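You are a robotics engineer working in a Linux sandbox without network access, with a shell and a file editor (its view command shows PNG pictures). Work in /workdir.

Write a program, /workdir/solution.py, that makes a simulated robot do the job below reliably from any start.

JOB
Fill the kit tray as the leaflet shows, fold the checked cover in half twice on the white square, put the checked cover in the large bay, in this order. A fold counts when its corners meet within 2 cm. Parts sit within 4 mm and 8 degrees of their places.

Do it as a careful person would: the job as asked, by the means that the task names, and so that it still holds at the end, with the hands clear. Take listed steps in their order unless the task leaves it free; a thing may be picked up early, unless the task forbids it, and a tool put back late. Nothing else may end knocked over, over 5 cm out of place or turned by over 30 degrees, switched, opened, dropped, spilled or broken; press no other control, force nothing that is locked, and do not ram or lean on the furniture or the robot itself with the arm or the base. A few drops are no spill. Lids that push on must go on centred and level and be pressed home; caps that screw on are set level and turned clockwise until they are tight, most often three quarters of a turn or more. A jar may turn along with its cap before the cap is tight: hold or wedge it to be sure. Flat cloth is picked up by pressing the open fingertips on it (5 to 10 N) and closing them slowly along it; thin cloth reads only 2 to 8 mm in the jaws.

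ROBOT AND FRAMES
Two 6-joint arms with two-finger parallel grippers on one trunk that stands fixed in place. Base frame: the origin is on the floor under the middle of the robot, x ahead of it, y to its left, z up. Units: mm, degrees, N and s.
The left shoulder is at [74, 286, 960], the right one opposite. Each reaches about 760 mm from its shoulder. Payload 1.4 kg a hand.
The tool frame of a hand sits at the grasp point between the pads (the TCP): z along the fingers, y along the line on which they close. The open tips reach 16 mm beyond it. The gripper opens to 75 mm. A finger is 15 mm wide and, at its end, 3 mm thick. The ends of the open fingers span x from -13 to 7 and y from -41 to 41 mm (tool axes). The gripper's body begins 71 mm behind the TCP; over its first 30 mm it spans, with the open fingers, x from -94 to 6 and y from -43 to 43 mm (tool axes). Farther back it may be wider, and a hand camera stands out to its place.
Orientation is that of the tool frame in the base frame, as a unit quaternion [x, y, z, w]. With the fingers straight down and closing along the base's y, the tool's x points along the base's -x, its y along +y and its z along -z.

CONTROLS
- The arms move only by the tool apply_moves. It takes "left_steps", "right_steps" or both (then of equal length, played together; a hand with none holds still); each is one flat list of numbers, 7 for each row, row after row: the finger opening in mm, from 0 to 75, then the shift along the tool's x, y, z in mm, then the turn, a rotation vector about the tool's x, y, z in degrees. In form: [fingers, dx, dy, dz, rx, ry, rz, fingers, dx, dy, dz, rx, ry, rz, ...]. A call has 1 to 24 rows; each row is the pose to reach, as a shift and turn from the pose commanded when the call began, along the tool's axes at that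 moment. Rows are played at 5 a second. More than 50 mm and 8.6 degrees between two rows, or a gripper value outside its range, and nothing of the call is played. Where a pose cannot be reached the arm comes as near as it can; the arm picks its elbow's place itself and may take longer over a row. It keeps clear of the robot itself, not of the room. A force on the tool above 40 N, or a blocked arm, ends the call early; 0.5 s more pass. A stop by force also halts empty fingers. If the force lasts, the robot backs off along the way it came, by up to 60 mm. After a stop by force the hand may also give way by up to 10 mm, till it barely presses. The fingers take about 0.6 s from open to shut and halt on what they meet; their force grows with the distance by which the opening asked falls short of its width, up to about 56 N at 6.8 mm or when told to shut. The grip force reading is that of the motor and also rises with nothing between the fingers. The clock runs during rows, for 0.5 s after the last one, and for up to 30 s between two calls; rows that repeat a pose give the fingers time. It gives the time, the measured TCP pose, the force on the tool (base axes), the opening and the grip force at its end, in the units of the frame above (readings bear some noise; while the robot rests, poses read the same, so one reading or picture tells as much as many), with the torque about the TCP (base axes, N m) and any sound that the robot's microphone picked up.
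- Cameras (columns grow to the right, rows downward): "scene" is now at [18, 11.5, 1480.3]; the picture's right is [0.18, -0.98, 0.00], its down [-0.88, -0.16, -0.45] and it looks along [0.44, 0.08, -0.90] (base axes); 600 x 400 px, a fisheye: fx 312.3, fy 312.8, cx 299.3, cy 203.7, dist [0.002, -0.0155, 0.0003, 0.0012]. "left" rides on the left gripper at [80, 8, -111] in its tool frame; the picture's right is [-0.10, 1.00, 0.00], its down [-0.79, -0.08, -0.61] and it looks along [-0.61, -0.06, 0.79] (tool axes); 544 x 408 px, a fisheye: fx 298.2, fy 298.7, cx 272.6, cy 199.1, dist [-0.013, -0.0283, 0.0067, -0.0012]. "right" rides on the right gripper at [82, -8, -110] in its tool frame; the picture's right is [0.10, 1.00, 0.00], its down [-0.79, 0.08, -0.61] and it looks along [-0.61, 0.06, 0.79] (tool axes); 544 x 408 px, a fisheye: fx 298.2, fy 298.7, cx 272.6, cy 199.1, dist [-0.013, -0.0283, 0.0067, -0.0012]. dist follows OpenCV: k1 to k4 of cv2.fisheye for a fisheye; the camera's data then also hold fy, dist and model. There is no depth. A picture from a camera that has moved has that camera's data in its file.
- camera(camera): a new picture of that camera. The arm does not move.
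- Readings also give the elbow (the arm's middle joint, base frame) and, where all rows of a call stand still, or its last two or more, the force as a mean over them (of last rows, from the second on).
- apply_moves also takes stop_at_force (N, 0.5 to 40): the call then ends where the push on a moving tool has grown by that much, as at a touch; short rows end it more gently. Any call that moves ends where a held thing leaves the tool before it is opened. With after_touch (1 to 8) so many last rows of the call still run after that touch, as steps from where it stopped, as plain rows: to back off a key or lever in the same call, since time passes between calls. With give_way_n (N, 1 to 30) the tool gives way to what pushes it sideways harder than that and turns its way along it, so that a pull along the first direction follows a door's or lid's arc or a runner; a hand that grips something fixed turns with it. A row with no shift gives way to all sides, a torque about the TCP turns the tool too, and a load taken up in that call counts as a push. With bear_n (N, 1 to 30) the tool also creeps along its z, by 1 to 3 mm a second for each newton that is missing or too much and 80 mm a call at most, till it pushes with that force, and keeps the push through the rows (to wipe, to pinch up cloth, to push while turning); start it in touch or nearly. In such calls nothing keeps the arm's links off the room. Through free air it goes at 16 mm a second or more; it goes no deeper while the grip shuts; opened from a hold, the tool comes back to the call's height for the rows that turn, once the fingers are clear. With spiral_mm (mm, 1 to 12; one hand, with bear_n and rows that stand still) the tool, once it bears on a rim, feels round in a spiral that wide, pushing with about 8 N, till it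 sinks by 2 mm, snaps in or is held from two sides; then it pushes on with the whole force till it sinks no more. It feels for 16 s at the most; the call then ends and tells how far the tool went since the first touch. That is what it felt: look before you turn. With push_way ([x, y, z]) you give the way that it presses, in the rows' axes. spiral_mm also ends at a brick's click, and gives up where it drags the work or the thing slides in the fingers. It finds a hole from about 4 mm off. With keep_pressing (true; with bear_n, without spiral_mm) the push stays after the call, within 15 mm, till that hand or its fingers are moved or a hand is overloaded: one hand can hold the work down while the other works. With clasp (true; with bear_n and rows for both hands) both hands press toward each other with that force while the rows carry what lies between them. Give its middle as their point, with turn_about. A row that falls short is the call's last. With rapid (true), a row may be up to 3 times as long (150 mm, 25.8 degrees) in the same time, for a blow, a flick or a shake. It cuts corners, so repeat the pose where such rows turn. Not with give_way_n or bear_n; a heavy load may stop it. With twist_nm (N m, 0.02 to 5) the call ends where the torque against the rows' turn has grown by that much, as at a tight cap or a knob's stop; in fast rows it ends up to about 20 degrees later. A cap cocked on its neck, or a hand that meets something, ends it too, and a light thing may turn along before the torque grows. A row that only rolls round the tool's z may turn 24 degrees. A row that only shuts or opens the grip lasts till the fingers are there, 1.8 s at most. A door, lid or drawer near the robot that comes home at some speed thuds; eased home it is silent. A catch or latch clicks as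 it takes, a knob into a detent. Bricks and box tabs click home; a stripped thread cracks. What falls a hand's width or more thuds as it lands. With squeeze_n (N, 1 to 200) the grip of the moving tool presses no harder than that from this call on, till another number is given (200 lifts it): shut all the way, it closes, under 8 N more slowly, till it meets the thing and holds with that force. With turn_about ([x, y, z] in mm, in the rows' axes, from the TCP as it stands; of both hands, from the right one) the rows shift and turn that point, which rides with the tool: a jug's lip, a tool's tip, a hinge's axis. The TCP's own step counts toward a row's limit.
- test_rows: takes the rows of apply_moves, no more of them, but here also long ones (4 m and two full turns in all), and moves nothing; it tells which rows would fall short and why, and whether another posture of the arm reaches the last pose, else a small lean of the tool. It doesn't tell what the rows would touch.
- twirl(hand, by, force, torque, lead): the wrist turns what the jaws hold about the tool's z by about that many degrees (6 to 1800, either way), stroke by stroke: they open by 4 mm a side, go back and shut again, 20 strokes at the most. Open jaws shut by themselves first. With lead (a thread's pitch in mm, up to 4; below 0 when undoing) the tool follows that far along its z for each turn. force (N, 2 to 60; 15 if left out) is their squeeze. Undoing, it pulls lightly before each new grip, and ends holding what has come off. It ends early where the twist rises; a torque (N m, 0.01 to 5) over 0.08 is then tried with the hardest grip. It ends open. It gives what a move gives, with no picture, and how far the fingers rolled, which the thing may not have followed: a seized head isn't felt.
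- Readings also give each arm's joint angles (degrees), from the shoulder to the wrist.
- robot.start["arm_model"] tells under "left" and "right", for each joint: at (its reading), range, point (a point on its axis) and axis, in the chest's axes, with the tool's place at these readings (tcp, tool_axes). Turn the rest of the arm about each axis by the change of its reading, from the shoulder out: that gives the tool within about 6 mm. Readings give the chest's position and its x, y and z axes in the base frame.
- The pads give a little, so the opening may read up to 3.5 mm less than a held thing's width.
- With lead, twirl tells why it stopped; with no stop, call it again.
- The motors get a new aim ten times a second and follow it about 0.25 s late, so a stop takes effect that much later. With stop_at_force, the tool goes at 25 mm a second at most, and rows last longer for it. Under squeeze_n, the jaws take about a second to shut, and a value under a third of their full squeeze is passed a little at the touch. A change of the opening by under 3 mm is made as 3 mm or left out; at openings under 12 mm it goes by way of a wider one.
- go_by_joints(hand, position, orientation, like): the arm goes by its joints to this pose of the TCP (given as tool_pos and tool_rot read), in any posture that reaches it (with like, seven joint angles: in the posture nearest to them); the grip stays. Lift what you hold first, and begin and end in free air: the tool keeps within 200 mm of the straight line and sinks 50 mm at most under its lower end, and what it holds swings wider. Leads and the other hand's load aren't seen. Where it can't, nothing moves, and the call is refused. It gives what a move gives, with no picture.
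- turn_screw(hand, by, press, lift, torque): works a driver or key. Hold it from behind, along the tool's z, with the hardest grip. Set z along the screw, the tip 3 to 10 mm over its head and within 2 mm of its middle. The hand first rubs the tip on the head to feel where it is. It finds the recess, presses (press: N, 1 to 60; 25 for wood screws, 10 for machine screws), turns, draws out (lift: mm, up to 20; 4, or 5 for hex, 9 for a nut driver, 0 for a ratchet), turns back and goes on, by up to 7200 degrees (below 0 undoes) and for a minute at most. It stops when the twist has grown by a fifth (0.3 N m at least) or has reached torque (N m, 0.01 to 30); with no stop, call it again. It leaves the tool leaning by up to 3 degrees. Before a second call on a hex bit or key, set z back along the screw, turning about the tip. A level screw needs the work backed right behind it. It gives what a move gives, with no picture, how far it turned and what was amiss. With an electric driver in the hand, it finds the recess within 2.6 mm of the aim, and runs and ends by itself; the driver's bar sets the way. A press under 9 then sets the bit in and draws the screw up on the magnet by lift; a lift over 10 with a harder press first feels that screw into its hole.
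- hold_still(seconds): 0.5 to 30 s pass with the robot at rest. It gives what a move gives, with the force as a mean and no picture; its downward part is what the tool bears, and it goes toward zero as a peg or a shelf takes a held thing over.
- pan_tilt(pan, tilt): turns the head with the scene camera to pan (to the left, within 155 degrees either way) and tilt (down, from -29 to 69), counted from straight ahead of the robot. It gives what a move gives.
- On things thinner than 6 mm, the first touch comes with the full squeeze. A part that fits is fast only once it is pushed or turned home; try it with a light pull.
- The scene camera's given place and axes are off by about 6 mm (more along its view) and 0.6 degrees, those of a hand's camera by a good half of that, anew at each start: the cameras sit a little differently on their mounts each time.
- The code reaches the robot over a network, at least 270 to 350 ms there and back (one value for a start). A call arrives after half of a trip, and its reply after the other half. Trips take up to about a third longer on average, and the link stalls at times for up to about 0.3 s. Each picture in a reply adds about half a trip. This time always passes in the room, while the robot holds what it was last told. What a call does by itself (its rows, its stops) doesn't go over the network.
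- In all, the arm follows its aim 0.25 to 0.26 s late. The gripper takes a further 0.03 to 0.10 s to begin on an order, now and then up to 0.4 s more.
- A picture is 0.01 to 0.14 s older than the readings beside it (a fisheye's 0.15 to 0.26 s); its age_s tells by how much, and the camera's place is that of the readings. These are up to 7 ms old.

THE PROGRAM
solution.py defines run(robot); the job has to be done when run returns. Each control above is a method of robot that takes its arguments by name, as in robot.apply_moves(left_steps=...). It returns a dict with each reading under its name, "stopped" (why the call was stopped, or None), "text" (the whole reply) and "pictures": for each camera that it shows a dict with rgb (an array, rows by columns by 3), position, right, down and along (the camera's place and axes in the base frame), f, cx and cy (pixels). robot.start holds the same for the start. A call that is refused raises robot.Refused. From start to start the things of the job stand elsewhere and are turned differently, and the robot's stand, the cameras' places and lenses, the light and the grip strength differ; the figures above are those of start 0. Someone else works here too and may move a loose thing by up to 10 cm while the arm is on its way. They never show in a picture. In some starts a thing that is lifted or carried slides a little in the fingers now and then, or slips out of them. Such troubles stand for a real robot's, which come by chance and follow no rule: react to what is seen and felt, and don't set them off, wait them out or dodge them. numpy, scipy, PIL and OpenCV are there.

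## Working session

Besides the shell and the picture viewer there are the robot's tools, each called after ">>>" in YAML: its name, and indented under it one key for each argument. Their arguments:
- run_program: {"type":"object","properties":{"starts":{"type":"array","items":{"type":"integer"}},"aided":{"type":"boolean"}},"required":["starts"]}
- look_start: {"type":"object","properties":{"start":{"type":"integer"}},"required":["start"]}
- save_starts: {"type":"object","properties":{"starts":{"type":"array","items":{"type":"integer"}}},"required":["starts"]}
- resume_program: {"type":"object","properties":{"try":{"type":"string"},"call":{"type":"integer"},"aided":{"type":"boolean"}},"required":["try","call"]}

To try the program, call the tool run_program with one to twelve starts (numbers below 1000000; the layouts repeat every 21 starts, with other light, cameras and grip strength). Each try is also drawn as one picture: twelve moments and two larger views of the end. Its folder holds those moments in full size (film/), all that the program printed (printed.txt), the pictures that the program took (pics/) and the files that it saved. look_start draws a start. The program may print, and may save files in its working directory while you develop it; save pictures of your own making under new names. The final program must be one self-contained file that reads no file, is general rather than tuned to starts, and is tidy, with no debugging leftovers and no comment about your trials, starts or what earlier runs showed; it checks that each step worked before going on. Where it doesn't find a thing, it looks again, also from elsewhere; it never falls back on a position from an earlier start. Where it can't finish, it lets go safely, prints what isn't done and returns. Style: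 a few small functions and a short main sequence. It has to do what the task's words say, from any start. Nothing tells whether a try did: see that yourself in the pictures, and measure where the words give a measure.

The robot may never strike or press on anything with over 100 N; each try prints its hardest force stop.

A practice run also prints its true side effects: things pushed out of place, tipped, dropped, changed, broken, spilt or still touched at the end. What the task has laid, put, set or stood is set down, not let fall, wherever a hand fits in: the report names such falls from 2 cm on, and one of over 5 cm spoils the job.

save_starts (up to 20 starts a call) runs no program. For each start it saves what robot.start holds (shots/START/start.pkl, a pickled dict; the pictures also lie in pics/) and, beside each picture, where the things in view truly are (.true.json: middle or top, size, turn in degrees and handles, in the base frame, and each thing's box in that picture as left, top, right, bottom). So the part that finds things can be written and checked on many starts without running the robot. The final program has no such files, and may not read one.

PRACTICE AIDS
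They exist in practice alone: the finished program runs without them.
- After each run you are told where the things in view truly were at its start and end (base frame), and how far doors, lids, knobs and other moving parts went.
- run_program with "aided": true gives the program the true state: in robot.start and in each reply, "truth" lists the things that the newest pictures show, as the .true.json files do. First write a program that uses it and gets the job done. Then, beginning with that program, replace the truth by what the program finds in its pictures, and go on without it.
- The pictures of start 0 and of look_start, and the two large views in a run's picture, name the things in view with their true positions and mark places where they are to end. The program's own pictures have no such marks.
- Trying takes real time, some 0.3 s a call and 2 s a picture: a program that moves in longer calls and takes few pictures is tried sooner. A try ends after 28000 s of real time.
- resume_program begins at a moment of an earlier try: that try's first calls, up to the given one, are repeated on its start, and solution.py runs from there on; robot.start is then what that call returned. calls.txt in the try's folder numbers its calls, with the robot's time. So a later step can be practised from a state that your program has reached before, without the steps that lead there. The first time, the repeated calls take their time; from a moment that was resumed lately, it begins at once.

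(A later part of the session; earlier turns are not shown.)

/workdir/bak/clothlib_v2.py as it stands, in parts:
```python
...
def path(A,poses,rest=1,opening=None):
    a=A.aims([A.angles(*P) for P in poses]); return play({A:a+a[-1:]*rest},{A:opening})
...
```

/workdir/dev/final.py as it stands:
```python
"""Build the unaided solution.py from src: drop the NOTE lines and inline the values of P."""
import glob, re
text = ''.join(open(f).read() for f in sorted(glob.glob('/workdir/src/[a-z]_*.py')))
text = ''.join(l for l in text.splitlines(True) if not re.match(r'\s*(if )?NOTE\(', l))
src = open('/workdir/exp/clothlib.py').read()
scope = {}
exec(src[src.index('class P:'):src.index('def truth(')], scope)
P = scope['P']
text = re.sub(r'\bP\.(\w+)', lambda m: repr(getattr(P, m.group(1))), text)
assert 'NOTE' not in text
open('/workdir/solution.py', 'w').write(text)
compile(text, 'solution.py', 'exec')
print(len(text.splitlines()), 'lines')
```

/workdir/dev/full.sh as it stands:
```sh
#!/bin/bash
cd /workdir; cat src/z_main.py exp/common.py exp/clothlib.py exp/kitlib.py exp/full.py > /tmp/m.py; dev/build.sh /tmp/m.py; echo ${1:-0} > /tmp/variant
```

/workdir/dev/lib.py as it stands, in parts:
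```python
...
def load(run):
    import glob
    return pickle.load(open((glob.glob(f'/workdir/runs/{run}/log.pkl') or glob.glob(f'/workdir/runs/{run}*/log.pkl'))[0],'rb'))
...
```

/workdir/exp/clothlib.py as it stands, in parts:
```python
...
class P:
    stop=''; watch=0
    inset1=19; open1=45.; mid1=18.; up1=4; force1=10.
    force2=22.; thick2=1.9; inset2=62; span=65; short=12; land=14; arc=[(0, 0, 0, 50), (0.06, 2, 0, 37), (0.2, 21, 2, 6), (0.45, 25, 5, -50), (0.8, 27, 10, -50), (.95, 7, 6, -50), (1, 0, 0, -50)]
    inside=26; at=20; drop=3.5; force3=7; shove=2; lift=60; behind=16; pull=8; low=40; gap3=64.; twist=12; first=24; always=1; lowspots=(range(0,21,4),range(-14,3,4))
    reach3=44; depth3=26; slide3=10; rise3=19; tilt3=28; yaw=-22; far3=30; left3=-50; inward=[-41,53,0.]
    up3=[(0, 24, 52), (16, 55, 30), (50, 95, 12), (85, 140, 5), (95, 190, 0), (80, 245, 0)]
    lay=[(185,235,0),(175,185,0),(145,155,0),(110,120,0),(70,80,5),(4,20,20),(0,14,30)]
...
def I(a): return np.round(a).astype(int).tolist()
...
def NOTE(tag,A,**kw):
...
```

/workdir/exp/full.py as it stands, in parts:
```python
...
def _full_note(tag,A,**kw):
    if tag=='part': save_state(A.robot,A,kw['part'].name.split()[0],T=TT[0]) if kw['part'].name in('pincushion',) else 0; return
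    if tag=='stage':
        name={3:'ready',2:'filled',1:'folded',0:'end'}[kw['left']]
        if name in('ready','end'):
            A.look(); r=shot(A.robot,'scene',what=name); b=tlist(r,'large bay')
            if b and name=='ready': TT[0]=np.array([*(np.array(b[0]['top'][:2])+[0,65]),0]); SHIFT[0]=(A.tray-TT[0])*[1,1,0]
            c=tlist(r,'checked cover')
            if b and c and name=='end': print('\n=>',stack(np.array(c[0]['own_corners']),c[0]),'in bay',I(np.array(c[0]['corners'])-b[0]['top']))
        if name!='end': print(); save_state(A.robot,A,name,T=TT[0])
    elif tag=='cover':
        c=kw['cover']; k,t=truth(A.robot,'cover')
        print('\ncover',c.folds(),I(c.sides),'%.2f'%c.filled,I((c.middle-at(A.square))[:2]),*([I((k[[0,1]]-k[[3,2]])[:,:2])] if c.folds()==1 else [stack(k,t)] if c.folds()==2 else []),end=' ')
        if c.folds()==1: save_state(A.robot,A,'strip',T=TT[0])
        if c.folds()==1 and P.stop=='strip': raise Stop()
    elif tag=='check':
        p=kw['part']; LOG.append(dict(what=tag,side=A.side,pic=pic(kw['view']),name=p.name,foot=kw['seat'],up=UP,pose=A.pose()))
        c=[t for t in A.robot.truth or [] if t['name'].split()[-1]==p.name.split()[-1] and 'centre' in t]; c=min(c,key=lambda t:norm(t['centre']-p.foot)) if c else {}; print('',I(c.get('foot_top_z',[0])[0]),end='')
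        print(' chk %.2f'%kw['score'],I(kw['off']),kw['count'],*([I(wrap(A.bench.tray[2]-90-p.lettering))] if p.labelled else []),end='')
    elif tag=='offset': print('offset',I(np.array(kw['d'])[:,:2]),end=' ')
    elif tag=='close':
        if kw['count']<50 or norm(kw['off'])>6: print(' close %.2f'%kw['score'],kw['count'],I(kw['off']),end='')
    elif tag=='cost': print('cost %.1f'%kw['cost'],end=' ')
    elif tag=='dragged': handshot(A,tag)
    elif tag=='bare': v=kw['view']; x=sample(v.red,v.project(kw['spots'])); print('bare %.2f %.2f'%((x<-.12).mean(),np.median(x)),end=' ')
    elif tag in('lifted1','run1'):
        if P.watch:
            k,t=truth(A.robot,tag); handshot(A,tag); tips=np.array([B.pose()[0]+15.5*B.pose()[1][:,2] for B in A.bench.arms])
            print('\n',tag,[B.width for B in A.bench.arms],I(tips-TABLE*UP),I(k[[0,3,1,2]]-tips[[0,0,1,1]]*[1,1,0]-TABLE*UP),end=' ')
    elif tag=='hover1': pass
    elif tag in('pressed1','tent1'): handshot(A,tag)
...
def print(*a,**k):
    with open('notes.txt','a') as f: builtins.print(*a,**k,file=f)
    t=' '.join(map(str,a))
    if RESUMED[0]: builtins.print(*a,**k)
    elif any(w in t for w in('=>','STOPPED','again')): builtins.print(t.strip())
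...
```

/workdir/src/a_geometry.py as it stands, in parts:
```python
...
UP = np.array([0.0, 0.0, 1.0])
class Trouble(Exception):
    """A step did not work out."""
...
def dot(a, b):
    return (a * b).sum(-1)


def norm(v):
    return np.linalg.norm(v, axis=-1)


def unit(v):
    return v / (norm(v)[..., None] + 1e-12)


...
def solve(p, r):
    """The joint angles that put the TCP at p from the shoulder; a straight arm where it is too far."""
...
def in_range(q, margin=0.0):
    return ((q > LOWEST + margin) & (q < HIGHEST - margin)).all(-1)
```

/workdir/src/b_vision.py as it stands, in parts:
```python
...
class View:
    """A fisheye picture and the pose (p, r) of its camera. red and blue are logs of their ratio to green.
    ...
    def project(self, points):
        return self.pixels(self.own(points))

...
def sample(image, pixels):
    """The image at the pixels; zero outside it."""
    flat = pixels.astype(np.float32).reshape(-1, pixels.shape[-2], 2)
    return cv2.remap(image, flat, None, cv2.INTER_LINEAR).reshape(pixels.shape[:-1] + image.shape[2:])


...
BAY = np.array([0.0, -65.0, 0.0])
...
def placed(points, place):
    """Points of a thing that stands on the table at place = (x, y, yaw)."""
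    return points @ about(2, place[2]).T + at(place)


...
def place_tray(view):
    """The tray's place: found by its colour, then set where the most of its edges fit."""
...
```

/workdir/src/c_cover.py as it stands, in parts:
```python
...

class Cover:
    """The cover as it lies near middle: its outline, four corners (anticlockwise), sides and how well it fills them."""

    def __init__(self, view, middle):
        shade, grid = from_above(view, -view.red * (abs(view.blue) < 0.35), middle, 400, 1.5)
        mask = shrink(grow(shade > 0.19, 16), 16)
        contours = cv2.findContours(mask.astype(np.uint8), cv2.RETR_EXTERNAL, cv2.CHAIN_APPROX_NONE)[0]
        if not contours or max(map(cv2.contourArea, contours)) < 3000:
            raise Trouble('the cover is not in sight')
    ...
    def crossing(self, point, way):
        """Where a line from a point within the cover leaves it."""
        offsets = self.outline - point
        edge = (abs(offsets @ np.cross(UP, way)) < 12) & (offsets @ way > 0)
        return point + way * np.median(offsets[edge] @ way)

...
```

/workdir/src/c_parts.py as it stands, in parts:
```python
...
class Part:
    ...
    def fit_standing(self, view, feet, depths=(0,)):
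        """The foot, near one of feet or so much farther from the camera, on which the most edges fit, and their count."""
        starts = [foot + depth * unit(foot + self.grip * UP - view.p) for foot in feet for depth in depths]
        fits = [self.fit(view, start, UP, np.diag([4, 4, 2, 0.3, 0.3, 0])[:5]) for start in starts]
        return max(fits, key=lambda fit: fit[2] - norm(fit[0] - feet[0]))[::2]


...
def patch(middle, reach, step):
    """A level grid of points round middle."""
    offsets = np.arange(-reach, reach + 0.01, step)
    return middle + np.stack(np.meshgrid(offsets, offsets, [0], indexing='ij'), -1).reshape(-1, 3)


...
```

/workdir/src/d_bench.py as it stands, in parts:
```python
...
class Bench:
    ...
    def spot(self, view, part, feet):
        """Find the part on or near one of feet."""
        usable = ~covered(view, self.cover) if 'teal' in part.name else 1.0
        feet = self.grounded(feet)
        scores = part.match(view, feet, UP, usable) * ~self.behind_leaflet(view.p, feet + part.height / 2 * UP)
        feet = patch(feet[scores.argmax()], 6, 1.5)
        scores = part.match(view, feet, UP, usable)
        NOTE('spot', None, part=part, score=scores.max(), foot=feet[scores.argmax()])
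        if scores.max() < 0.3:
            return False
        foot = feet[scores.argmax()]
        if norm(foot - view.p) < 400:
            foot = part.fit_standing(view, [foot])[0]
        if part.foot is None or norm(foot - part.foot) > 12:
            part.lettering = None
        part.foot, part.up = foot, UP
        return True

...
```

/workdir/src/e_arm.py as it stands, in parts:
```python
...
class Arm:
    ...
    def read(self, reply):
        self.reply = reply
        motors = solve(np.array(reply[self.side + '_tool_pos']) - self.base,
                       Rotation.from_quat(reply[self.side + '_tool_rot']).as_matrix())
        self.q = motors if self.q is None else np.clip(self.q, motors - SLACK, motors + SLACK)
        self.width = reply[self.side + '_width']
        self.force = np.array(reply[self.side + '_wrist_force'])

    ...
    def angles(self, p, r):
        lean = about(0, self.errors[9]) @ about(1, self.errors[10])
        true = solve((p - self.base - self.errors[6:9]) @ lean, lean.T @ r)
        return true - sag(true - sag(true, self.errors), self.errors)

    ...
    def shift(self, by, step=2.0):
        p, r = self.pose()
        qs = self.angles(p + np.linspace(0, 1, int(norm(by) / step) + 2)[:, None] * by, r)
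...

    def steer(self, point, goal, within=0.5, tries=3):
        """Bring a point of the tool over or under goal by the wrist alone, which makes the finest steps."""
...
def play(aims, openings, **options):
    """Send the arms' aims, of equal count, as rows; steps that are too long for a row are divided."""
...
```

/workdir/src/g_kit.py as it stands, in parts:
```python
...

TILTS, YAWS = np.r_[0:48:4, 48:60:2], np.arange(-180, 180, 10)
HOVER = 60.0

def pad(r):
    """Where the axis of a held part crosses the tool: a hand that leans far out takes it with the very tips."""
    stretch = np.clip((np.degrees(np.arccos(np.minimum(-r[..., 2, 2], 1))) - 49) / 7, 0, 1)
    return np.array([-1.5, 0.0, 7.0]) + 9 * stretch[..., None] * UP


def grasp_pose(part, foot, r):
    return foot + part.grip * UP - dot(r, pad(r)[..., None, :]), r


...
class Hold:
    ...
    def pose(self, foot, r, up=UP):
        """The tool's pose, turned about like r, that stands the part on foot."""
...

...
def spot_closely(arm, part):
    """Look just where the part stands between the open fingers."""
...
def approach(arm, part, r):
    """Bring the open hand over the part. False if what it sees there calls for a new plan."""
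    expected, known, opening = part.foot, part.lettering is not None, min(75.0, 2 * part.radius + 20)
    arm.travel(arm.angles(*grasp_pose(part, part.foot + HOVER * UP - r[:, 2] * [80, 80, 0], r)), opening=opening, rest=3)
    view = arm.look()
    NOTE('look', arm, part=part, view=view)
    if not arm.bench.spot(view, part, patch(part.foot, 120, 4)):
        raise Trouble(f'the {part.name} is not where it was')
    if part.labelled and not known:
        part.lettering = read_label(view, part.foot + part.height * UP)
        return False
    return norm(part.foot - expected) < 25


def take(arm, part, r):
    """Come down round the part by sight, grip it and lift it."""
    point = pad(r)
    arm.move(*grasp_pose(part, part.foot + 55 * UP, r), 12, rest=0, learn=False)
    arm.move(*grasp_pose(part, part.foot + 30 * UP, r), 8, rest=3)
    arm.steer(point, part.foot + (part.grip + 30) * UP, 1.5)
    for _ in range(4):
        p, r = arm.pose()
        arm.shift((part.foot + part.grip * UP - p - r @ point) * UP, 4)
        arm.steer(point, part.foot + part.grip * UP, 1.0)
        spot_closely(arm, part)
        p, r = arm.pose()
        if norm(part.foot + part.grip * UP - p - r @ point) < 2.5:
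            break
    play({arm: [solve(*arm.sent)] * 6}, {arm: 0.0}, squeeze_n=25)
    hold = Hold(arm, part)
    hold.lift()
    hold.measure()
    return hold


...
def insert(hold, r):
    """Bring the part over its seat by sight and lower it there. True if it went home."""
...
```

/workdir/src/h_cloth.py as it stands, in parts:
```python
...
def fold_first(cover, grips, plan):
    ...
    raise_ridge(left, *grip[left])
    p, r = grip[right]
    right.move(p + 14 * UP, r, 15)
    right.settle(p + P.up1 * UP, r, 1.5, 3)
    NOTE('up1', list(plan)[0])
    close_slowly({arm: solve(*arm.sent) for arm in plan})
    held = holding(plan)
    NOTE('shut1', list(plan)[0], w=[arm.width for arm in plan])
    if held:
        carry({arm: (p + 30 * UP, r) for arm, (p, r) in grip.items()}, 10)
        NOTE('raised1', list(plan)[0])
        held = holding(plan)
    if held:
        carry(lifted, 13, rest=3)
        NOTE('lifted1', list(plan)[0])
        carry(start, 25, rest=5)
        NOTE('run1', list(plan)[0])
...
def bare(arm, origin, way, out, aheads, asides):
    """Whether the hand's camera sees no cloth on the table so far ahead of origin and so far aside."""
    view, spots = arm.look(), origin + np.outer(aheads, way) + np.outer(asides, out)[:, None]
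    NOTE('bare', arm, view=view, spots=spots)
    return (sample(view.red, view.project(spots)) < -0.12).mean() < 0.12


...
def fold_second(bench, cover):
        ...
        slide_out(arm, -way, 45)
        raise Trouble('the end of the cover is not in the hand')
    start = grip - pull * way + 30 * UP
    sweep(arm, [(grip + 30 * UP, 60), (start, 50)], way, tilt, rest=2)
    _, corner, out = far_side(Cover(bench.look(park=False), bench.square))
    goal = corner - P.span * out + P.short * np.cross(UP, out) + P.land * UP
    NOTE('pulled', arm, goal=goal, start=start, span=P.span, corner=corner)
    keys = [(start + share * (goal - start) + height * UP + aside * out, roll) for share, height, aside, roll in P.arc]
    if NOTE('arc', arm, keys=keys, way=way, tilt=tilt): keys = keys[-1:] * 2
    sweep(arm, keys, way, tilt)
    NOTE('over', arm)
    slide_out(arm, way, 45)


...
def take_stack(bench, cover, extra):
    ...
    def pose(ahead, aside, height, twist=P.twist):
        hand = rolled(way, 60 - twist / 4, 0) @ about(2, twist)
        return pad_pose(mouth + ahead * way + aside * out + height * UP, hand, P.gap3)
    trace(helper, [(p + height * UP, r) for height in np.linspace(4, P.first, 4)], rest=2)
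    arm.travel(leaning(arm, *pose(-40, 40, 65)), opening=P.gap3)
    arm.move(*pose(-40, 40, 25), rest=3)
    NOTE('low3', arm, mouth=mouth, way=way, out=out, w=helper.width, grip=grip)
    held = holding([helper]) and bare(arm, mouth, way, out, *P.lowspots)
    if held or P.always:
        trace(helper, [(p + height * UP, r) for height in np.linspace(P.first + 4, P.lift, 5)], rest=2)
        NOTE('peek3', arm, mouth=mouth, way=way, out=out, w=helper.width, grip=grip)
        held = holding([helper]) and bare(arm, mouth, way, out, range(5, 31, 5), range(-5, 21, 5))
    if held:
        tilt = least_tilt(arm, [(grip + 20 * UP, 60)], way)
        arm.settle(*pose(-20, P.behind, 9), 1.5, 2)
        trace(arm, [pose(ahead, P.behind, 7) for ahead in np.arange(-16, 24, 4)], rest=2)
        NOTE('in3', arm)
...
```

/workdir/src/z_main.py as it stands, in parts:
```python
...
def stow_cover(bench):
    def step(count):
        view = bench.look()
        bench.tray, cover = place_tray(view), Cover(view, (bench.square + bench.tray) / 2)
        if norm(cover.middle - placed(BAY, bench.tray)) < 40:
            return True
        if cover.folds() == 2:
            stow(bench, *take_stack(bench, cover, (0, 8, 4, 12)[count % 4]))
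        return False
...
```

```bash
cd /workdir; python3 - <<'E'
s=open('src/g_kit.py').read()
s=s.replace("TILTS, YAWS = np.r_[0:48:4, 48:60:2]","TILTS, YAWS = np.r_[0:48:4, 48:62:2]")
s=s.replace('''def pad(r):
    """Where the axis of a held part crosses the tool: a hand that leans far out takes it with the very tips."""
    stretch = np.clip((np.degrees(np.arccos(np.minimum(-r[..., 2, 2], 1))) - 49) / 7, 0, 1)
    return np.array([-1.5, 0.0, 7.0]) + 9 * stretch[..., None] * UP
''','''def pad(part, r):
    """Where the part's grip point lies in the tool: a hand that leans far out takes it higher up, with the very tips."""
    tilt = np.degrees(np.arccos(np.minimum(-r[..., 2, 2:], 1)))
    higher = np.maximum(0, np.interp(tilt, (54, 60), (24, 36)) - part.grip)
    return np.array([-1.5, 0, 0]) + np.interp(tilt, (49, 60), (7, 14)) * UP - higher * r[..., 2, :]
''')
s=s.replace("dot(r, pad(r)[..., None, :])","dot(r, pad(part, r)[..., None, :])").replace("point = pad(r)","point = pad(part, r)")
s=s.replace('''    return norm(part.foot - expected) < 25
''','''    return norm(part.foot - expected) < 25 and in_range(arm.angles(*grasp_pose(part, part.foot, r)), 2)
''')
old=s[s.index("    for _ in range(4):\n        p, r = arm.pose()\n        arm.shift((part.foot"):s.index("    play({arm: [solve(*arm.sent)] * 6}")]
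s=s.replace(old,'''
    def miss():
        p, axes = arm.pose()
        return part.foot + part.grip * UP - p - axes @ point
    for count in range(4):
        arm.shift(miss() if count and norm(miss()) > 6 else miss() * UP, 4)
        arm.steer(point, part.foot + part.grip * UP, 1.0)
        spot_closely(arm, part)
        if norm(miss()) < 2.5:
            break
    NOTE('miss', None, miss=miss())
    if norm(miss()) > 5:
        raise Trouble(f'the hand does not get round the {part.name}')
''')
open('src/g_kit.py','w').write(s)
s=open('src/d_bench.py').read()
s=s.replace('''            foot = part.fit_standing(view, [foot])[0]
''','''            step = min(14, -4 / unit(foot + part.grip * UP - view.p)[2].clip(max=-0.1))
            foot = part.fit_standing(view, [foot], step * np.arange(-2, 3))[0]
''').replace('unit(foot + part.grip * UP - view.p)[2].clip(max=-0.1))','min(-0.1, unit(foot + part.grip * UP - view.p)[2]))').replace("step = min(14, -4 / min(-0.1, unit(foot + part.grip * UP - view.p)[2]))","step = 4 / max(0.28, unit(view.p - foot - part.grip * UP)[2])")
open('src/d_bench.py','w').write(s)
s=open('src/z_main.py').read()
s=s.replace('''        bench.tray, cover = place_tray(view), Cover(view, (bench.square + bench.tray) / 2)
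        if norm(cover.middle - placed(BAY, bench.tray)) < 40:
            return True
''','''        bench.tray = place_tray(view)
        if cloth_share(view, placed(patch(BAY + 15 * UP, 55, 5), bench.tray)[None]) > 0.6:
            return True
        cover = Cover(view, bench.square)
''')
open('src/z_main.py','w').write(s)
s=open('exp/clothlib.py').read()
s=s.replace("far3=30; left3=-50","far3=26; left3=-41").replace("span=65","span=64").replace("always=1","always=0")
open('exp/clothlib.py','w').write(s)
s=open('exp/full.py').read()
s=s.replace("    elif tag=='cost':","    elif tag=='miss':\n        if norm(kw['miss'])>2.5: print(' MISS',I(kw['miss']),end='')\n    elif tag=='cost':")
open('exp/full.py','w').write(s)
E
grep -n "fit_standing" -B3 -A3 src/d_bench.py; grep -n "def teal" -A4 src/b_vision.py; grep -n "def sample" -A5 src/b_vision.py; grep -n "def placed" -A4 src/b_vision.py; grep -n "^BAY" src/*.py; grep -n "def place_tray" -A22 src/b_vision.py
cat > /tmp/t.py <<'E'
import sys,glob; sys.path.insert(0,'dev')
from lib import *
for d in sorted(glob.glob('runs/158_*'))+['runs/153_start27']:
    L=load(d[5:]); out=[]
    for l in L:
        if l['side']=='scene' and l.get('what') in('ready','end'):
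            v=View(l['pic']); b=[t for t in l['truth'] if t['name']=='large bay'][0]
            x=sample(v.red,v.project(patch(np.array(b['top'])+15*UP,55,5)[None])); out.append([(x<t).mean().round(2) for t in(-.12,-.19)])
    print(d,np.array(out).tolist())
E
python3 /tmp/t.py
```

```text
77-        foot = feet[scores.argmax()]
78-        if norm(foot - view.p) < 400:
79-            step = 4 / max(0.28, unit(view.p - foot - part.grip * UP)[2])
80:            foot = part.fit_standing(view, [foot], step * np.arange(-2, 3))[0]
81-        if part.foot is None or norm(foot - part.foot) > 12:
82-            part.lettering = None
83-        part.foot, part.up = foot, UP
95:def teal(view):
96-    return (view.red < -0.28) & (abs(view.blue) < 0.3) & (view.light > 40)
97-
98-
99-# An outline is an array of samples: a point, a point farther along the edge and a point on its darker side.
50:def sample(image, pixels):
51-    """The image at the pixels; zero outside it."""
52-    flat = pixels.astype(np.float32).reshape(-1, pixels.shape[-2], 2)
53-    return cv2.remap(image, flat, None, cv2.INTER_LINEAR).reshape(pixels.shape[:-1] + image.shape[2:])
54-
55-
221:def placed(points, place):
222-    """Points of a thing that stands on the table at place = (x, y, yaw)."""
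223-    return points @ about(2, place[2]).T + at(place)
224-
225-
src/b_vision.py:168:BAY = np.array([0.0, -65.0, 0.0])
260:def place_tray(view):
261-    """The tray's place: found by its colour, then set where the most of its edges fit."""
262-    tray, sure = scan_shape(view, wood(view), ~wood(view), rectangle(*TRAY_HALF, 20), (180, -480, -24), (640, 160, 24),
263-                            (12, 12, 6))
264-    if sure < 1.1:
265-        raise Trouble('the tray is not in sight')
266-    shades, usable = [(brightness(view), np.inf)], unhidden(view)
267-
268-    def fit(start):
269-        x, good, _ = fit_outline(view, shades, lambda x: view.own(placed(TRAY_EDGES[::2], start + x)), (10, 10, 2),
270-                                 (3, 2, 2, 1.5, 1.5), usable)
271-        return start + x, good.sum()
272-    return max(map(fit, patch(tray, 7, 7)), key=lambda fit: fit[1])[0]
273-
274-
275-def scan_table(view):
276-    """The places of the tray, the white square and the leaflet's stand."""
277-    square, sure = scan_shape(view, white(view) + 0.6 * grow(teal(view), 2), table_red(view),
278-                              rectangle(SQUARE_HALF, SQUARE_HALF), (250, -100, -6), (620, 500, 6), (12, 12, 6))
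279-    if sure < 1.2:
280-        raise Trouble('the white square is not in sight')
281-    leaflet, _ = scan_shape(view, white(view), ~white(view), LEAFLET, (square[0] + 200, -250, -6),
282-                            (square[0] + 500, 500, 6), (12, 12, 6))
runs/158_start24 [[0.0, 0.0], [0.88, 0.71]]
runs/158_start25 [[0.0, 0.0], [0.92, 0.76]]
runs/158_start26 [[0.0, 0.0], [0.87, 0.79]]
runs/158_start27 [[0.0, 0.0], [0.9, 0.8]]
runs/158_start28 [[0.0, 0.0], [0.89, 0.75]]
runs/158_start31 [[0.0, 0.0], [0.83, 0.65]]
runs/158_start33 [[0.0, 0.0], [0.92, 0.78]]
runs/158_start34 [[0.0, 0.0]]
runs/158_start35 [[0.0, 0.0], [0.92, 0.75]]
runs/158_start36 [[0.0, 0.0], [0.81, 0.66]]
runs/158_start37 [[0.0, 0.0], [0.93, 0.77]]
runs/158_start39 [[0.0, 0.0], [0.83, 0.66]]
runs/153_start27 [[0.0, 0.0]]
```

```bash
cd /workdir; python3 - <<'E'
s=open('src/c_cover.py').read()
s=s.replace('''class Cover:''','''def cloth_share(view, spots):
    """The share of the spots at which the view shows the cover's colour."""
    return (sample(view.red, view.project(spots.reshape(1, -1, 3))) < -0.12).mean()


class Cover:''')
s=s.replace('''        return point + way * np.median''','''        if not edge.any():
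            raise Trouble('the cover does not lie in shape')
        return point + way * np.median''')
open('src/c_cover.py','w').write(s)
s=open('src/h_cloth.py').read()
s=s.replace("return (sample(view.red, view.project(spots)) < -0.12).mean() < 0.12","return cloth_share(view, spots) < 0.12")
s=s.replace("if held or P.always:","if held:")
s=s.replace("    if NOTE('arc', arm, keys=keys, way=way, tilt=tilt): keys = keys[-1:] * 2\n","")
open('src/h_cloth.py','w').write(s)
s=open('src/z_main.py').read()
s=s.replace("bench.tray)[None]) > 0.6","bench.tray)) > 0.5")
open('src/z_main.py','w').write(s)
E
rm -f /tmp/nokit; python3 dev/final.py; grep -n "range(0, 21, 4)" solution.py; python3 -m pyflakes solution.py 2>&1 | head
```

```text
1840 lines
1562:    poses = [tip_pose(grips[1], facing(heading(grips[1] - grips[0]), tilt)) for tilt in range(0, 21, 4)]
1698:    held = holding([helper]) and bare(arm, mouth, way, out, *(range(0, 21, 4), range(-14, 3, 4)))
python3.13: No module named pyflakes
```

>>> run_program:
  starts: [42,43,44,47,50,51,52,53,59,60,61,62]
  aided: false

```text
start 42: the program ran to its end; ended at 1858 s after 785 calls; force stops 1, the hardest at 40 N; side effects: none; picture: runs/161_start42/film.png
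truly, at the start (base frame, mm): thread spool middle [560.0, -173.0, 768.0], turned -54.0 degrees; thread spool middle [661.0, -327.0, 768.0], turned 97.0 degrees; braid reel middle [413.0, -484.0, 760.0], turned 20.0 degrees; needle tube middle [553.0, -472.0, 769.0], turned 164.0 degrees; button tin middle [705.0, -253.0, 760.0], turned 84.0 degrees; pincushion middle [580.0, -78.0, 763.0], turned 54.0 degrees; checked cover middle [456.0, 142.0, 741.0], its own corners [[339.0, 331.0, 741.0], [270.0, 37.0, 742.0], [564.0, -39.0, 741.0], [633.0, 256.0, 741.0]], 100% lying open; white square top [435.0, 140.0, 740.0], turned -90.0 degrees; large bay top [375.0, -290.0, 745.0], turned -90.0 degrees; kit tray middle [375.0, -225.0, 758.0], turned -90.0 degrees
truly, at the end (base frame, mm): thread spool middle [444.0, -157.0, 773.0], turned -55.0 degrees; thread spool middle [445.0, -95.0, 773.0], turned 145.0 degrees; braid reel middle [381.0, -94.0, 765.0], turned 151.0 degrees; needle tube middle [381.0, -156.0, 774.0], turned -145.0 degrees; button tin middle [318.0, -94.0, 765.0], turned -91.0 degrees; pincushion middle [315.0, -157.0, 767.0], turned 74.0 degrees; checked cover middle [353.0, 166.0, 743.0], its own corners [[405.0, 326.0, 743.0], [437.0, 27.0, 741.0], [443.0, 27.0, 742.0], [403.0, 324.0, 744.0]], 51% lying open; white square top [435.0, 140.0, 740.0], turned -90.0 degrees; large bay top [379.0, -287.0, 745.0], turned -91.0 degrees; fabric roll middle [380.0, 905.0, 775.0], turned -90.0 degrees; fabric roll middle [455.0, 905.0, 775.0], turned -90.0 degrees
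Looking again: the braid reel is not in the hand.
Looking again: the braid reel is not where it was.
Looking again: the braid reel is not where it was.
Looking again: the hand does not get round the button tin.
Looking again: the hand does not get round the button tin.
Looking again: the end of the cover is not in the hand.
Looking again: the end of the cover is not in the hand.
Looking again: the end of the cover is not in the hand.
Stopped: the end of the cover is not in the hand. Not done: fold the cover, lay the cover in the bay.

start 43: the program ran to its end; ended at 1081 s after 463 calls; force stops 0; side effects: none; picture: runs/161_start43/film.png
truly, at the start (base frame, mm): thread spool middle [525.0, -154.0, 768.0], turned -146.0 degrees; thread spool middle [674.0, -300.0, 768.0], turned -95.0 degrees; braid reel middle [589.0, -328.0, 760.0], turned -99.0 degrees; needle tube middle [514.0, -433.0, 769.0], turned -73.0 degrees; button tin middle [587.0, -66.0, 760.0], turned 68.0 degrees; pincushion middle [568.0, -243.0, 763.0], turned 92.0 degrees; checked cover middle [466.0, 197.0, 741.0], its own corners [[303.0, 347.0, 741.0], [316.0, 45.0, 742.0], [620.0, 53.0, 741.0], [606.0, 355.0, 741.0]], 100% lying open; white square top [435.0, 190.0, 740.0], turned -90.0 degrees; large bay top [375.0, -240.0, 745.0], turned -90.0 degrees; kit tray middle [375.0, -175.0, 758.0], turned -90.0 degrees
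truly, at the end (base frame, mm): thread spool middle [439.0, -109.0, 773.0], turned -149.0 degrees; thread spool middle [439.0, -48.0, 773.0], turned -65.0 degrees; braid reel middle [376.0, -47.0, 765.0], turned -19.0 degrees; needle tube middle [375.0, -109.0, 774.0], turned -23.0 degrees; button tin middle [312.0, -47.0, 765.0], turned -89.0 degrees; pincushion middle [312.0, -110.0, 767.0], turned 132.0 degrees; checked cover middle [377.0, -241.0, 753.0], its own corners [[444.0, -307.0, 750.0], [451.0, -314.0, 746.0], [440.0, -320.0, 748.0], [440.0, -314.0, 749.0]], 27% lying open; white square top [435.0, 190.0, 740.0], turned -90.0 degrees; large bay top [375.0, -240.0, 745.0], turned -90.0 degrees; fabric roll middle [380.0, 955.0, 775.0], turned -90.0 degrees

start 44: the program ran to its end; ended at 1294 s after 542 calls; force stops 0; side effects: none; picture: runs/161_start44/film.png
truly, at the start (base frame, mm): thread spool middle [500.0, -15.0, 768.0], turned 65.0 degrees; thread spool middle [560.0, -70.0, 768.0], turned -77.0 degrees; braid reel middle [584.0, 31.0, 760.0], turned 19.0 degrees; needle tube middle [577.0, 160.0, 769.0], turned 54.0 degrees; button tin middle [470.0, 76.0, 760.0], turned 22.0 degrees; pincushion middle [583.0, -137.0, 763.0], turned 15.0 degrees; checked cover middle [362.0, 318.0, 741.0], its own corners [[232.0, 498.0, 741.0], [184.0, 200.0, 742.0], [483.0, 145.0, 741.0], [531.0, 444.0, 741.0]], 100% lying open; white square top [385.0, 290.0, 740.0], turned -90.0 degrees; large bay top [325.0, -140.0, 745.0], turned -90.0 degrees; kit tray middle [325.0, -75.0, 758.0], turned -90.0 degrees
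truly, at the end (base frame, mm): thread spool middle [390.0, -9.0, 773.0], turned 89.0 degrees; thread spool middle [389.0, 53.0, 773.0], turned -44.0 degrees; braid reel middle [325.0, 53.0, 765.0], turned -11.0 degrees; needle tube middle [325.0, -8.0, 774.0], turned 14.0 degrees; button tin middle [262.0, 52.0, 765.0], turned -91.0 degrees; pincushion middle [262.0, -10.0, 767.0], turned 126.0 degrees; checked cover middle [393.0, 299.0, 748.0], its own corners [[492.0, 261.0, 741.0], [455.0, 240.0, 741.0], [463.0, 237.0, 742.0], [453.0, 258.0, 744.0]], 25% lying open; white square top [385.0, 290.0, 740.0], turned -90.0 degrees; large bay top [325.0, -140.0, 745.0], turned -90.0 degrees
Looking again: the end of the cover is not in the hand.
Looking again: not all layers of the cover came up.
Looking again: not all layers of the cover came up.
Looking again: not all layers of the cover came up.
Stopped: not all layers of the cover came up. Not done: lay the cover in the bay.

start 47: the program ran to its end; ended at 1275 s after 552 calls; force stops 1, the hardest at 40 N; side effects: none; picture: runs/161_start47/film.png
truly, at the start (base frame, mm): thread spool middle [564.0, -360.0, 768.0], turned 134.0 degrees; thread spool middle [559.0, -236.0, 768.0], turned -39.0 degrees; braid reel middle [644.0, -432.0, 760.0], turned 81.0 degrees; needle tube middle [513.0, -106.0, 769.0], turned -49.0 degrees; button tin middle [588.0, -77.0, 760.0], turned 104.0 degrees; pincushion middle [765.0, -247.0, 763.0], turned 34.0 degrees; checked cover middle [454.0, 188.0, 741.0], its own corners [[263.0, 300.0, 741.0], [340.0, 8.0, 742.0], [635.0, 80.0, 741.0], [557.0, 372.0, 741.0]], 100% lying open; white square top [435.0, 140.0, 740.0], turned -90.0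 degrees; large bay top [375.0, -290.0, 745.0], turned -90.0 degrees; kit tray middle [375.0, -225.0, 758.0], turned -90.0 degrees
truly, at the end (base frame, mm): thread spool middle [440.0, -160.0, 773.0], turned 150.0 degrees; thread spool middle [439.0, -96.0, 773.0], turned -17.0 degrees; braid reel middle [375.0, -98.0, 765.0], turned 151.0 degrees; needle tube middle [375.0, -159.0, 774.0], turned -29.0 degrees; button tin middle [312.0, -97.0, 765.0], turned -88.0 degrees; pincushion middle [312.0, -159.0, 767.0], turned 93.0 degrees; checked cover middle [372.0, -255.0, 760.0], its own corners [[361.0, -278.0, 766.0], [411.0, -347.0, 746.0], [406.0, -363.0, 746.0], [429.0, -351.0, 748.0]], 29% lying open; white square top [435.0, 140.0, 740.0], turned -90.0 degrees; large bay top [375.0, -290.0, 745.0], turned -90.0 degrees; fabric roll middle [380.0, 905.0, 775.0], turned -90.0 degrees; fabric roll middle [455.0, 905.0, 775.0], turned -90.0 degrees
Looking again: the teal spool is not where it was.
Looking again: the hand does not get round the button tin.
Looking again: the hand does not get round the button tin.
Looking again: the end of the cover is not in the hand.
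Looking again: not all layers of the cover came up.

start 50: the program ran to its end; ended at 1185 s after 517 calls; force stops 0; side effects: none; picture: runs/161_start50/film.png
truly, at the start (base frame, mm): thread spool middle [484.0, -156.0, 768.0], turned 32.0 degrees; thread spool middle [568.0, -281.0, 768.0], turned 65.0 degrees; braid reel middle [417.0, -347.0, 760.0], turned -97.0 degrees; needle tube middle [513.0, -307.0, 769.0], turned -75.0 degrees; button tin middle [575.0, -174.0, 760.0], turned 42.0 degrees; pincushion middle [527.0, -58.0, 763.0], turned -119.0 degrees; checked cover middle [415.0, 238.0, 741.0], its own corners [[231.0, 361.0, 741.0], [291.0, 65.0, 742.0], [589.0, 120.0, 741.0], [529.0, 416.0, 741.0]], 100% lying open; white square top [385.0, 240.0, 740.0], turned -90.0 degrees; large bay top [325.0, -190.0, 745.0], turned -90.0 degrees; kit tray middle [325.0, -125.0, 758.0], turned -90.0 degrees
truly, at the end (base frame, mm): thread spool middle [390.0, -59.0, 773.0], turned 62.0 degrees; thread spool middle [389.0, 3.0, 773.0], turned 85.0 degrees; braid reel middle [326.0, 3.0, 765.0], turned -17.0 degrees; needle tube middle [324.0, -59.0, 774.0], turned -35.0 degrees; button tin middle [262.0, 4.0, 765.0], turned -89.0 degrees; pincushion middle [262.0, -58.0, 767.0], turned -90.0 degrees; checked cover middle [330.0, -206.0, 751.0], its own corners [[420.0, -261.0, 753.0], [406.0, -268.0, 746.0], [410.0, -268.0, 747.0], [409.0, -268.0, 749.0]], 26% lying open; white square top [385.0, 240.0, 740.0], turned -90.0 degrees; large bay top [325.0, -190.0, 745.0], turned -90.0 degrees
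Looking again: the end of the cover is not in the hand.
Looking again: the end of the cover is not in the hand.
Looking again: not all layers of the cover came up.
Looking again: not all layers of the cover came up.

start 51: the program ran to its end; ended at 511 s after 218 calls; force stops 0; side effects: none; picture: runs/161_start51/film.png
truly, at the start (base frame, mm): thread spool middle [698.0, -395.0, 768.0], turned 22.0 degrees; thread spool middle [553.0, -143.0, 768.0], turned -168.0 degrees; braid reel middle [395.0, -449.0, 760.0], turned -39.0 degrees; needle tube middle [520.0, -239.0, 769.0], turned -92.0 degrees; button tin middle [634.0, 46.0, 760.0], turned 123.0 degrees; pincushion middle [612.0, -322.0, 763.0], turned -173.0 degrees; checked cover middle [429.0, 167.0, 741.0], its own corners [[261.0, 311.0, 741.0], [285.0, 10.0, 742.0], [588.0, 28.0, 741.0], [564.0, 330.0, 741.0]], 100% lying open; white square top [435.0, 140.0, 740.0], turned -90.0 degrees; large bay top [375.0, -290.0, 745.0], turned -90.0 degrees; kit tray middle [375.0, -225.0, 758.0], turned -90.0 degrees
truly, at the end (base frame, mm): thread spool middle [440.0, -159.0, 773.0], turned 51.0 degrees; thread spool middle [439.0, -97.0, 773.0], turned -158.0 degrees; braid reel middle [395.0, -449.0, 760.0], turned -39.0 degrees; needle tube middle [656.0, -112.0, 751.0], turned -155.0 degrees; button tin middle [634.0, 46.0, 760.0], turned 123.0 degrees; pincushion middle [612.0, -322.0, 763.0], turned -173.0 degrees; checked cover middle [429.0, 167.0, 741.0], its own corners [[261.0, 311.0, 741.0], [285.0, 10.0, 742.0], [588.0, 28.0, 741.0], [564.0, 330.0, 741.0]], 100% lying open; white square top [435.0, 140.0, 740.0], turned -90.0 degrees; large bay top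 [375.0, -290.0, 745.0], turned -90.0 degrees; fabric roll middle [380.0, 905.0, 775.0], turned -90.0 degrees; fabric roll middle [455.0, 905.0, 775.0], turned -90.0 degrees
Looking again: the needle tube is not in the hand.
Looking again: the needle tube is not where it was.
Looking again: the needle tube is not where it was.
Looking again: the needle tube is not where it was.
Stopped: the needle tube is not where it was. Not done: fill the tray, fold the cover, lay the cover in the bay.

start 52: the program ran to its end; ended at 1008 s after 442 calls; force stops 1, the hardest at 40 N; side effects: none; picture: runs/161_start52/film.png
truly, at the start (base frame, mm): thread spool middle [523.0, -179.0, 768.0], turned 141.0 degrees; thread spool middle [434.0, -399.0, 768.0], turned -3.0 degrees; braid reel middle [660.0, -300.0, 760.0], turned -13.0 degrees; needle tube middle [541.0, -315.0, 769.0], turned -135.0 degrees; button tin middle [729.0, -153.0, 760.0], turned 75.0 degrees; pincushion middle [511.0, -82.0, 763.0], turned 45.0 degrees; checked cover middle [354.0, 256.0, 741.0], its own corners [[176.0, 388.0, 741.0], [221.0, 90.0, 742.0], [522.0, 128.0, 741.0], [477.0, 428.0, 741.0]], 100% lying open; white square top [385.0, 240.0, 740.0], turned -90.0 degrees; large bay top [325.0, -190.0, 745.0], turned -90.0 degrees; kit tray middle [325.0, -125.0, 758.0], turned -90.0 degrees; leaflet middle [705.0, 157.0, 873.0], turned -94.0 degrees
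truly, at the end (base frame, mm): thread spool middle [390.0, -59.0, 773.0], turned 171.0 degrees; thread spool middle [389.0, 3.0, 773.0], turned 47.0 degrees; braid reel middle [326.0, 3.0, 765.0], turned 45.0 degrees; needle tube middle [325.0, -59.0, 774.0], turned -96.0 degrees; button tin middle [261.0, 3.0, 765.0], turned -89.0 degrees; pincushion middle [261.0, -59.0, 767.0], turned 24.0 degrees; checked cover middle [322.0, -189.0, 753.0], its own corners [[393.0, -246.0, 751.0], [406.0, -253.0, 746.0], [387.0, -264.0, 747.0], [393.0, -255.0, 749.0]], 26% lying open; white square top [385.0, 240.0, 740.0], turned -90.0 degrees; large bay top [325.0, -190.0, 745.0], turned -90.0 degrees
Looking again: the hand does not get round the button tin.

start 53: the program ran to its end; ended at 1932 s after 823 calls; force stops 2, the hardest at 40 N; side effects: none; picture: runs/161_start53/film.png
truly, at the start (base frame, mm): thread spool middle [639.0, -196.0, 768.0], turned -92.0 degrees; thread spool middle [519.0, -168.0, 768.0], turned -80.0 degrees; braid reel middle [403.0, -370.0, 760.0], turned -168.0 degrees; needle tube middle [503.0, -116.0, 769.0], turned -117.0 degrees; button tin middle [443.0, -10.0, 760.0], turned -112.0 degrees; pincushion middle [660.0, -106.0, 763.0], turned -57.0 degrees; checked cover middle [349.0, 286.0, 741.0], its own corners [[173.0, 421.0, 741.0], [214.0, 121.0, 742.0], [514.0, 158.0, 745.0], [475.0, 454.0, 741.0]], 100% lying open; white square top [335.0, 240.0, 740.0], turned -90.0 degrees; large bay top [275.0, -190.0, 745.0], turned -90.0 degrees; kit tray middle [275.0, -125.0, 758.0], turned -90.0 degrees; leaflet middle [597.0, 212.0, 873.0], turned -90.0 degrees
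truly, at the end (base frame, mm): thread spool middle [339.0, -59.0, 773.0], turned -63.0 degrees; thread spool middle [339.0, 3.0, 773.0], turned 9.0 degrees; braid reel middle [275.0, 4.0, 765.0], turned -78.0 degrees; needle tube middle [275.0, -60.0, 774.0], turned -88.0 degrees; button tin middle [212.0, 4.0, 765.0], turned -90.0 degrees; pincushion middle [211.0, -59.0, 767.0], turned -50.0 degrees; checked cover middle [331.0, 254.0, 746.0], its own corners [[425.0, 278.0, 744.0], [418.0, 235.0, 741.0], [436.0, 274.0, 741.0], [439.0, 273.0, 743.0]], 29% lying open; white square top [335.0, 240.0, 740.0], turned -90.0 degrees; large bay top [275.0, -190.0, 745.0], turned -90.0 degrees
Looking again: the pincushion is not in the hand.
Looking again: the button tin is not in the hand.
Looking again: not all layers of the cover came up.
Looking again: not all layers of the cover came up.
Looking again: not all layers of the cover came up.
Stopped: not all layers of the cover came up. Not done: lay the cover in the bay.

start 59: the program ran to its end; ended at 1043 s after 459 calls; force stops 0; side effects: none; picture: runs/161_start59/film.png
truly, at the start (base frame, mm): thread spool middle [555.0, -224.0, 768.0], turned -13.0 degrees; thread spool middle [519.0, -373.0, 768.0], turned 113.0 degrees; braid reel middle [643.0, -345.0, 760.0], turned -58.0 degrees; needle tube middle [512.0, -314.0, 769.0], turned -127.0 degrees; button tin middle [506.0, -80.0, 760.0], turned 88.0 degrees; pincushion middle [495.0, -177.0, 763.0], turned -177.0 degrees; checked cover middle [351.0, 145.0, 741.0], its own corners [[193.0, 301.0, 741.0], [195.0, -1.0, 742.0], [499.0, -5.0, 741.0], [497.0, 297.0, 741.0]], 100% lying open; white square top [385.0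, 140.0, 740.0], turned -90.0 degrees; large bay top [325.0, -290.0, 745.0], turned -90.0 degrees; kit tray middle [325.0, -225.0, 758.0], turned -90.0 degrees; leaflet middle [744.0, 61.0, 873.0], turned -89.0 degrees
truly, at the end (base frame, mm): thread spool middle [390.0, -159.0, 773.0], turned -4.0 degrees; thread spool middle [388.0, -97.0, 773.0], turned -166.0 degrees; braid reel middle [325.0, -96.0, 765.0], turned 13.0 degrees; needle tube middle [325.0, -159.0, 774.0], turned -87.0 degrees; button tin middle [262.0, -96.0, 765.0], turned -90.0 degrees; pincushion middle [262.0, -158.0, 767.0], turned -148.0 degrees; checked cover middle [322.0, -283.0, 752.0], its own corners [[386.0, -363.0, 749.0], [393.0, -353.0, 746.0], [390.0, -358.0, 747.0], [384.0, -362.0, 748.0]], 26% lying open; white square top [385.0, 140.0, 740.0], turned -90.0 degrees; large bay top [325.0, -290.0, 745.0], turned -90.0 degrees; fabric roll middle [330.0, 905.0, 775.0], turned -90.0 degrees; fabric roll middle [405.0, 905.0, 775.0], turned -90.0 degrees; fabric roll middle [480.0, 905.0, 775.0], turned -90.0 degrees
Looking again: the end of the cover is not in the hand.
Looking again: not all layers of the cover came up.

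start 60: the program ran to its end; ended at 488 s after 209 calls; force stops 0; side effects: none; picture: runs/161_start60/film.png
truly, at the start (base frame, mm): thread spool middle [492.0, -81.0, 768.0], turned -149.0 degrees; thread spool middle [416.0, -393.0, 768.0], turned -9.0 degrees; braid reel middle [519.0, -397.0, 760.0], turned 139.0 degrees; needle tube middle [565.0, -177.0, 769.0], turned -17.0 degrees; button tin middle [507.0, -241.0, 760.0], turned -75.0 degrees; pincushion middle [735.0, -129.0, 763.0], turned -29.0 degrees; checked cover middle [409.0, 201.0, 741.0], its own corners [[212.0, 303.0, 741.0], [304.0, 16.0, 742.0], [595.0, 102.0, 741.0], [503.0, 390.0, 741.0]], 100% lying open; white square top [385.0, 190.0, 740.0], turned -90.0 degrees; large bay top [325.0, -240.0, 745.0], turned -90.0 degrees; kit tray middle [325.0, -175.0, 758.0], turned -90.0 degrees
truly, at the end (base frame, mm): thread spool middle [389.0, -108.0, 773.0], turned -169.0 degrees; thread spool middle [390.0, -47.0, 773.0], turned 51.0 degrees; braid reel middle [325.0, -47.0, 765.0], turned -129.0 degrees; needle tube middle [326.0, -109.0, 774.0], turned 12.0 degrees; button tin middle [507.0, -241.0, 760.0], turned -75.0 degrees; pincushion middle [735.0, -129.0, 763.0], turned -29.0 degrees; checked cover middle [409.0, 201.0, 741.0], its own corners [[212.0, 303.0, 741.0], [304.0, 16.0, 742.0], [595.0, 102.0, 741.0], [503.0, 390.0, 741.0]], 100% lying open; white square top [385.0, 190.0, 740.0], turned -90.0 degrees; large bay top [325.0, -240.0, 745.0], turned -90.0 degrees; fabric roll middle [330.0, 955.0, 775.0], turned -90.0 degrees; fabric roll middle [405.0, 955.0, 775.0], turned -90.0 degrees
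Looking again: the pincushion is out of reach.
Looking again: the pincushion is out of reach.
Looking again: the pincushion is out of reach.
Stopped: the pincushion is out of reach. Not done: fill the tray, fold the cover, lay the cover in the bay.

start 61: the program ran to its end; ended at 1193 s after 521 calls; force stops 0; side effects: none; picture: runs/161_start61/film.png
truly, at the start (base frame, mm): thread spool middle [628.0, -196.0, 768.0], turned -32.0 degrees; thread spool middle [565.0, 48.0, 768.0], turned -41.0 degrees; braid reel middle [464.0, -373.0, 760.0], turned -116.0 degrees; needle tube middle [580.0, -128.0, 769.0], turned 131.0 degrees; button tin middle [483.0, -49.0, 760.0], turned -84.0 degrees; pincushion middle [494.0, -145.0, 763.0], turned 31.0 degrees; checked cover middle [385.0, 259.0, 741.0], its own corners [[249.0, 434.0, 741.0], [212.0, 134.0, 742.0], [512.0, 91.0, 741.0], [549.0, 391.0, 741.0]], 100% lying open; white square top [385.0, 240.0, 740.0], turned -90.0 degrees; large bay top [325.0, -190.0, 745.0], turned -90.0 degrees; kit tray middle [325.0, -125.0, 758.0], turned -90.0 degrees; leaflet middle [738.0, 105.0, 873.0], turned -93.0 degrees
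truly, at the end (base frame, mm): thread spool middle [390.0, -58.0, 773.0], turned -5.0 degrees; thread spool middle [389.0, 4.0, 773.0], turned -52.0 degrees; braid reel middle [326.0, 4.0, 765.0], turned -25.0 degrees; needle tube middle [326.0, -58.0, 774.0], turned 160.0 degrees; button tin middle [262.0, 4.0, 765.0], turned -92.0 degrees; pincushion middle [261.0, -59.0, 767.0], turned 50.0 degrees; checked cover middle [324.0, -190.0, 750.0], its own corners [[394.0, -261.0, 748.0], [384.0, -269.0, 746.0], [389.0, -271.0, 747.0], [378.0, -247.0, 749.0]], 28% lying open; white square top [385.0, 240.0, 740.0], turned -90.0 degrees; large bay top [325.0, -190.0, 745.0], turned -90.0 degrees
Looking again: not all layers of the cover came up.

start 62: the program ran to its end; ended at 1073 s after 460 calls; force stops 0; side effects: none; picture: runs/161_start62/film.png
truly, at the start (base frame, mm): thread spool middle [633.0, -254.0, 768.0], turned -29.0 degrees; thread spool middle [613.0, -181.0, 768.0], turned -176.0 degrees; braid reel middle [485.0, -112.0, 760.0], turned 71.0 degrees; needle tube middle [660.0, -362.0, 769.0], turned -1.0 degrees; button tin middle [476.0, -4.0, 760.0], turned -13.0 degrees; pincushion middle [508.0, -343.0, 763.0], turned -29.0 degrees; checked cover middle [426.0, 193.0, 741.0], its own corners [[277.0, 357.0, 741.0], [263.0, 55.0, 742.0], [566.0, 35.0, 741.0], [580.0, 337.0, 741.0]], 100% lying open; white square top [385.0, 190.0, 740.0], turned -90.0 degrees; large bay top [325.0, -240.0, 745.0], turned -90.0 degrees; kit tray middle [325.0, -175.0, 758.0], turned -90.0 degrees
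truly, at the end (base frame, mm): thread spool middle [379.0, -114.0, 773.0], turned -9.0 degrees; thread spool middle [378.0, -51.0, 773.0], turned -146.0 degrees; braid reel middle [314.0, -54.0, 765.0], turned 122.0 degrees; needle tube middle [314.0, -116.0, 774.0], turned 50.0 degrees; button tin middle [250.0, -55.0, 765.0], turned -89.0 degrees; pincushion middle [251.0, -118.0, 767.0], turned 11.0 degrees; checked cover middle [317.0, -247.0, 752.0], its own corners [[381.0, -321.0, 750.0], [388.0, -322.0, 746.0], [378.0, -327.0, 747.0], [379.0, -327.0, 749.0]], 26% lying open; white square top [385.0, 190.0, 740.0], turned -90.0 degrees; large bay top [319.0, -246.0, 745.0], turned -88.0 degrees; fabric roll middle [405.0, 955.0, 775.0], turned -90.0 degrees
```

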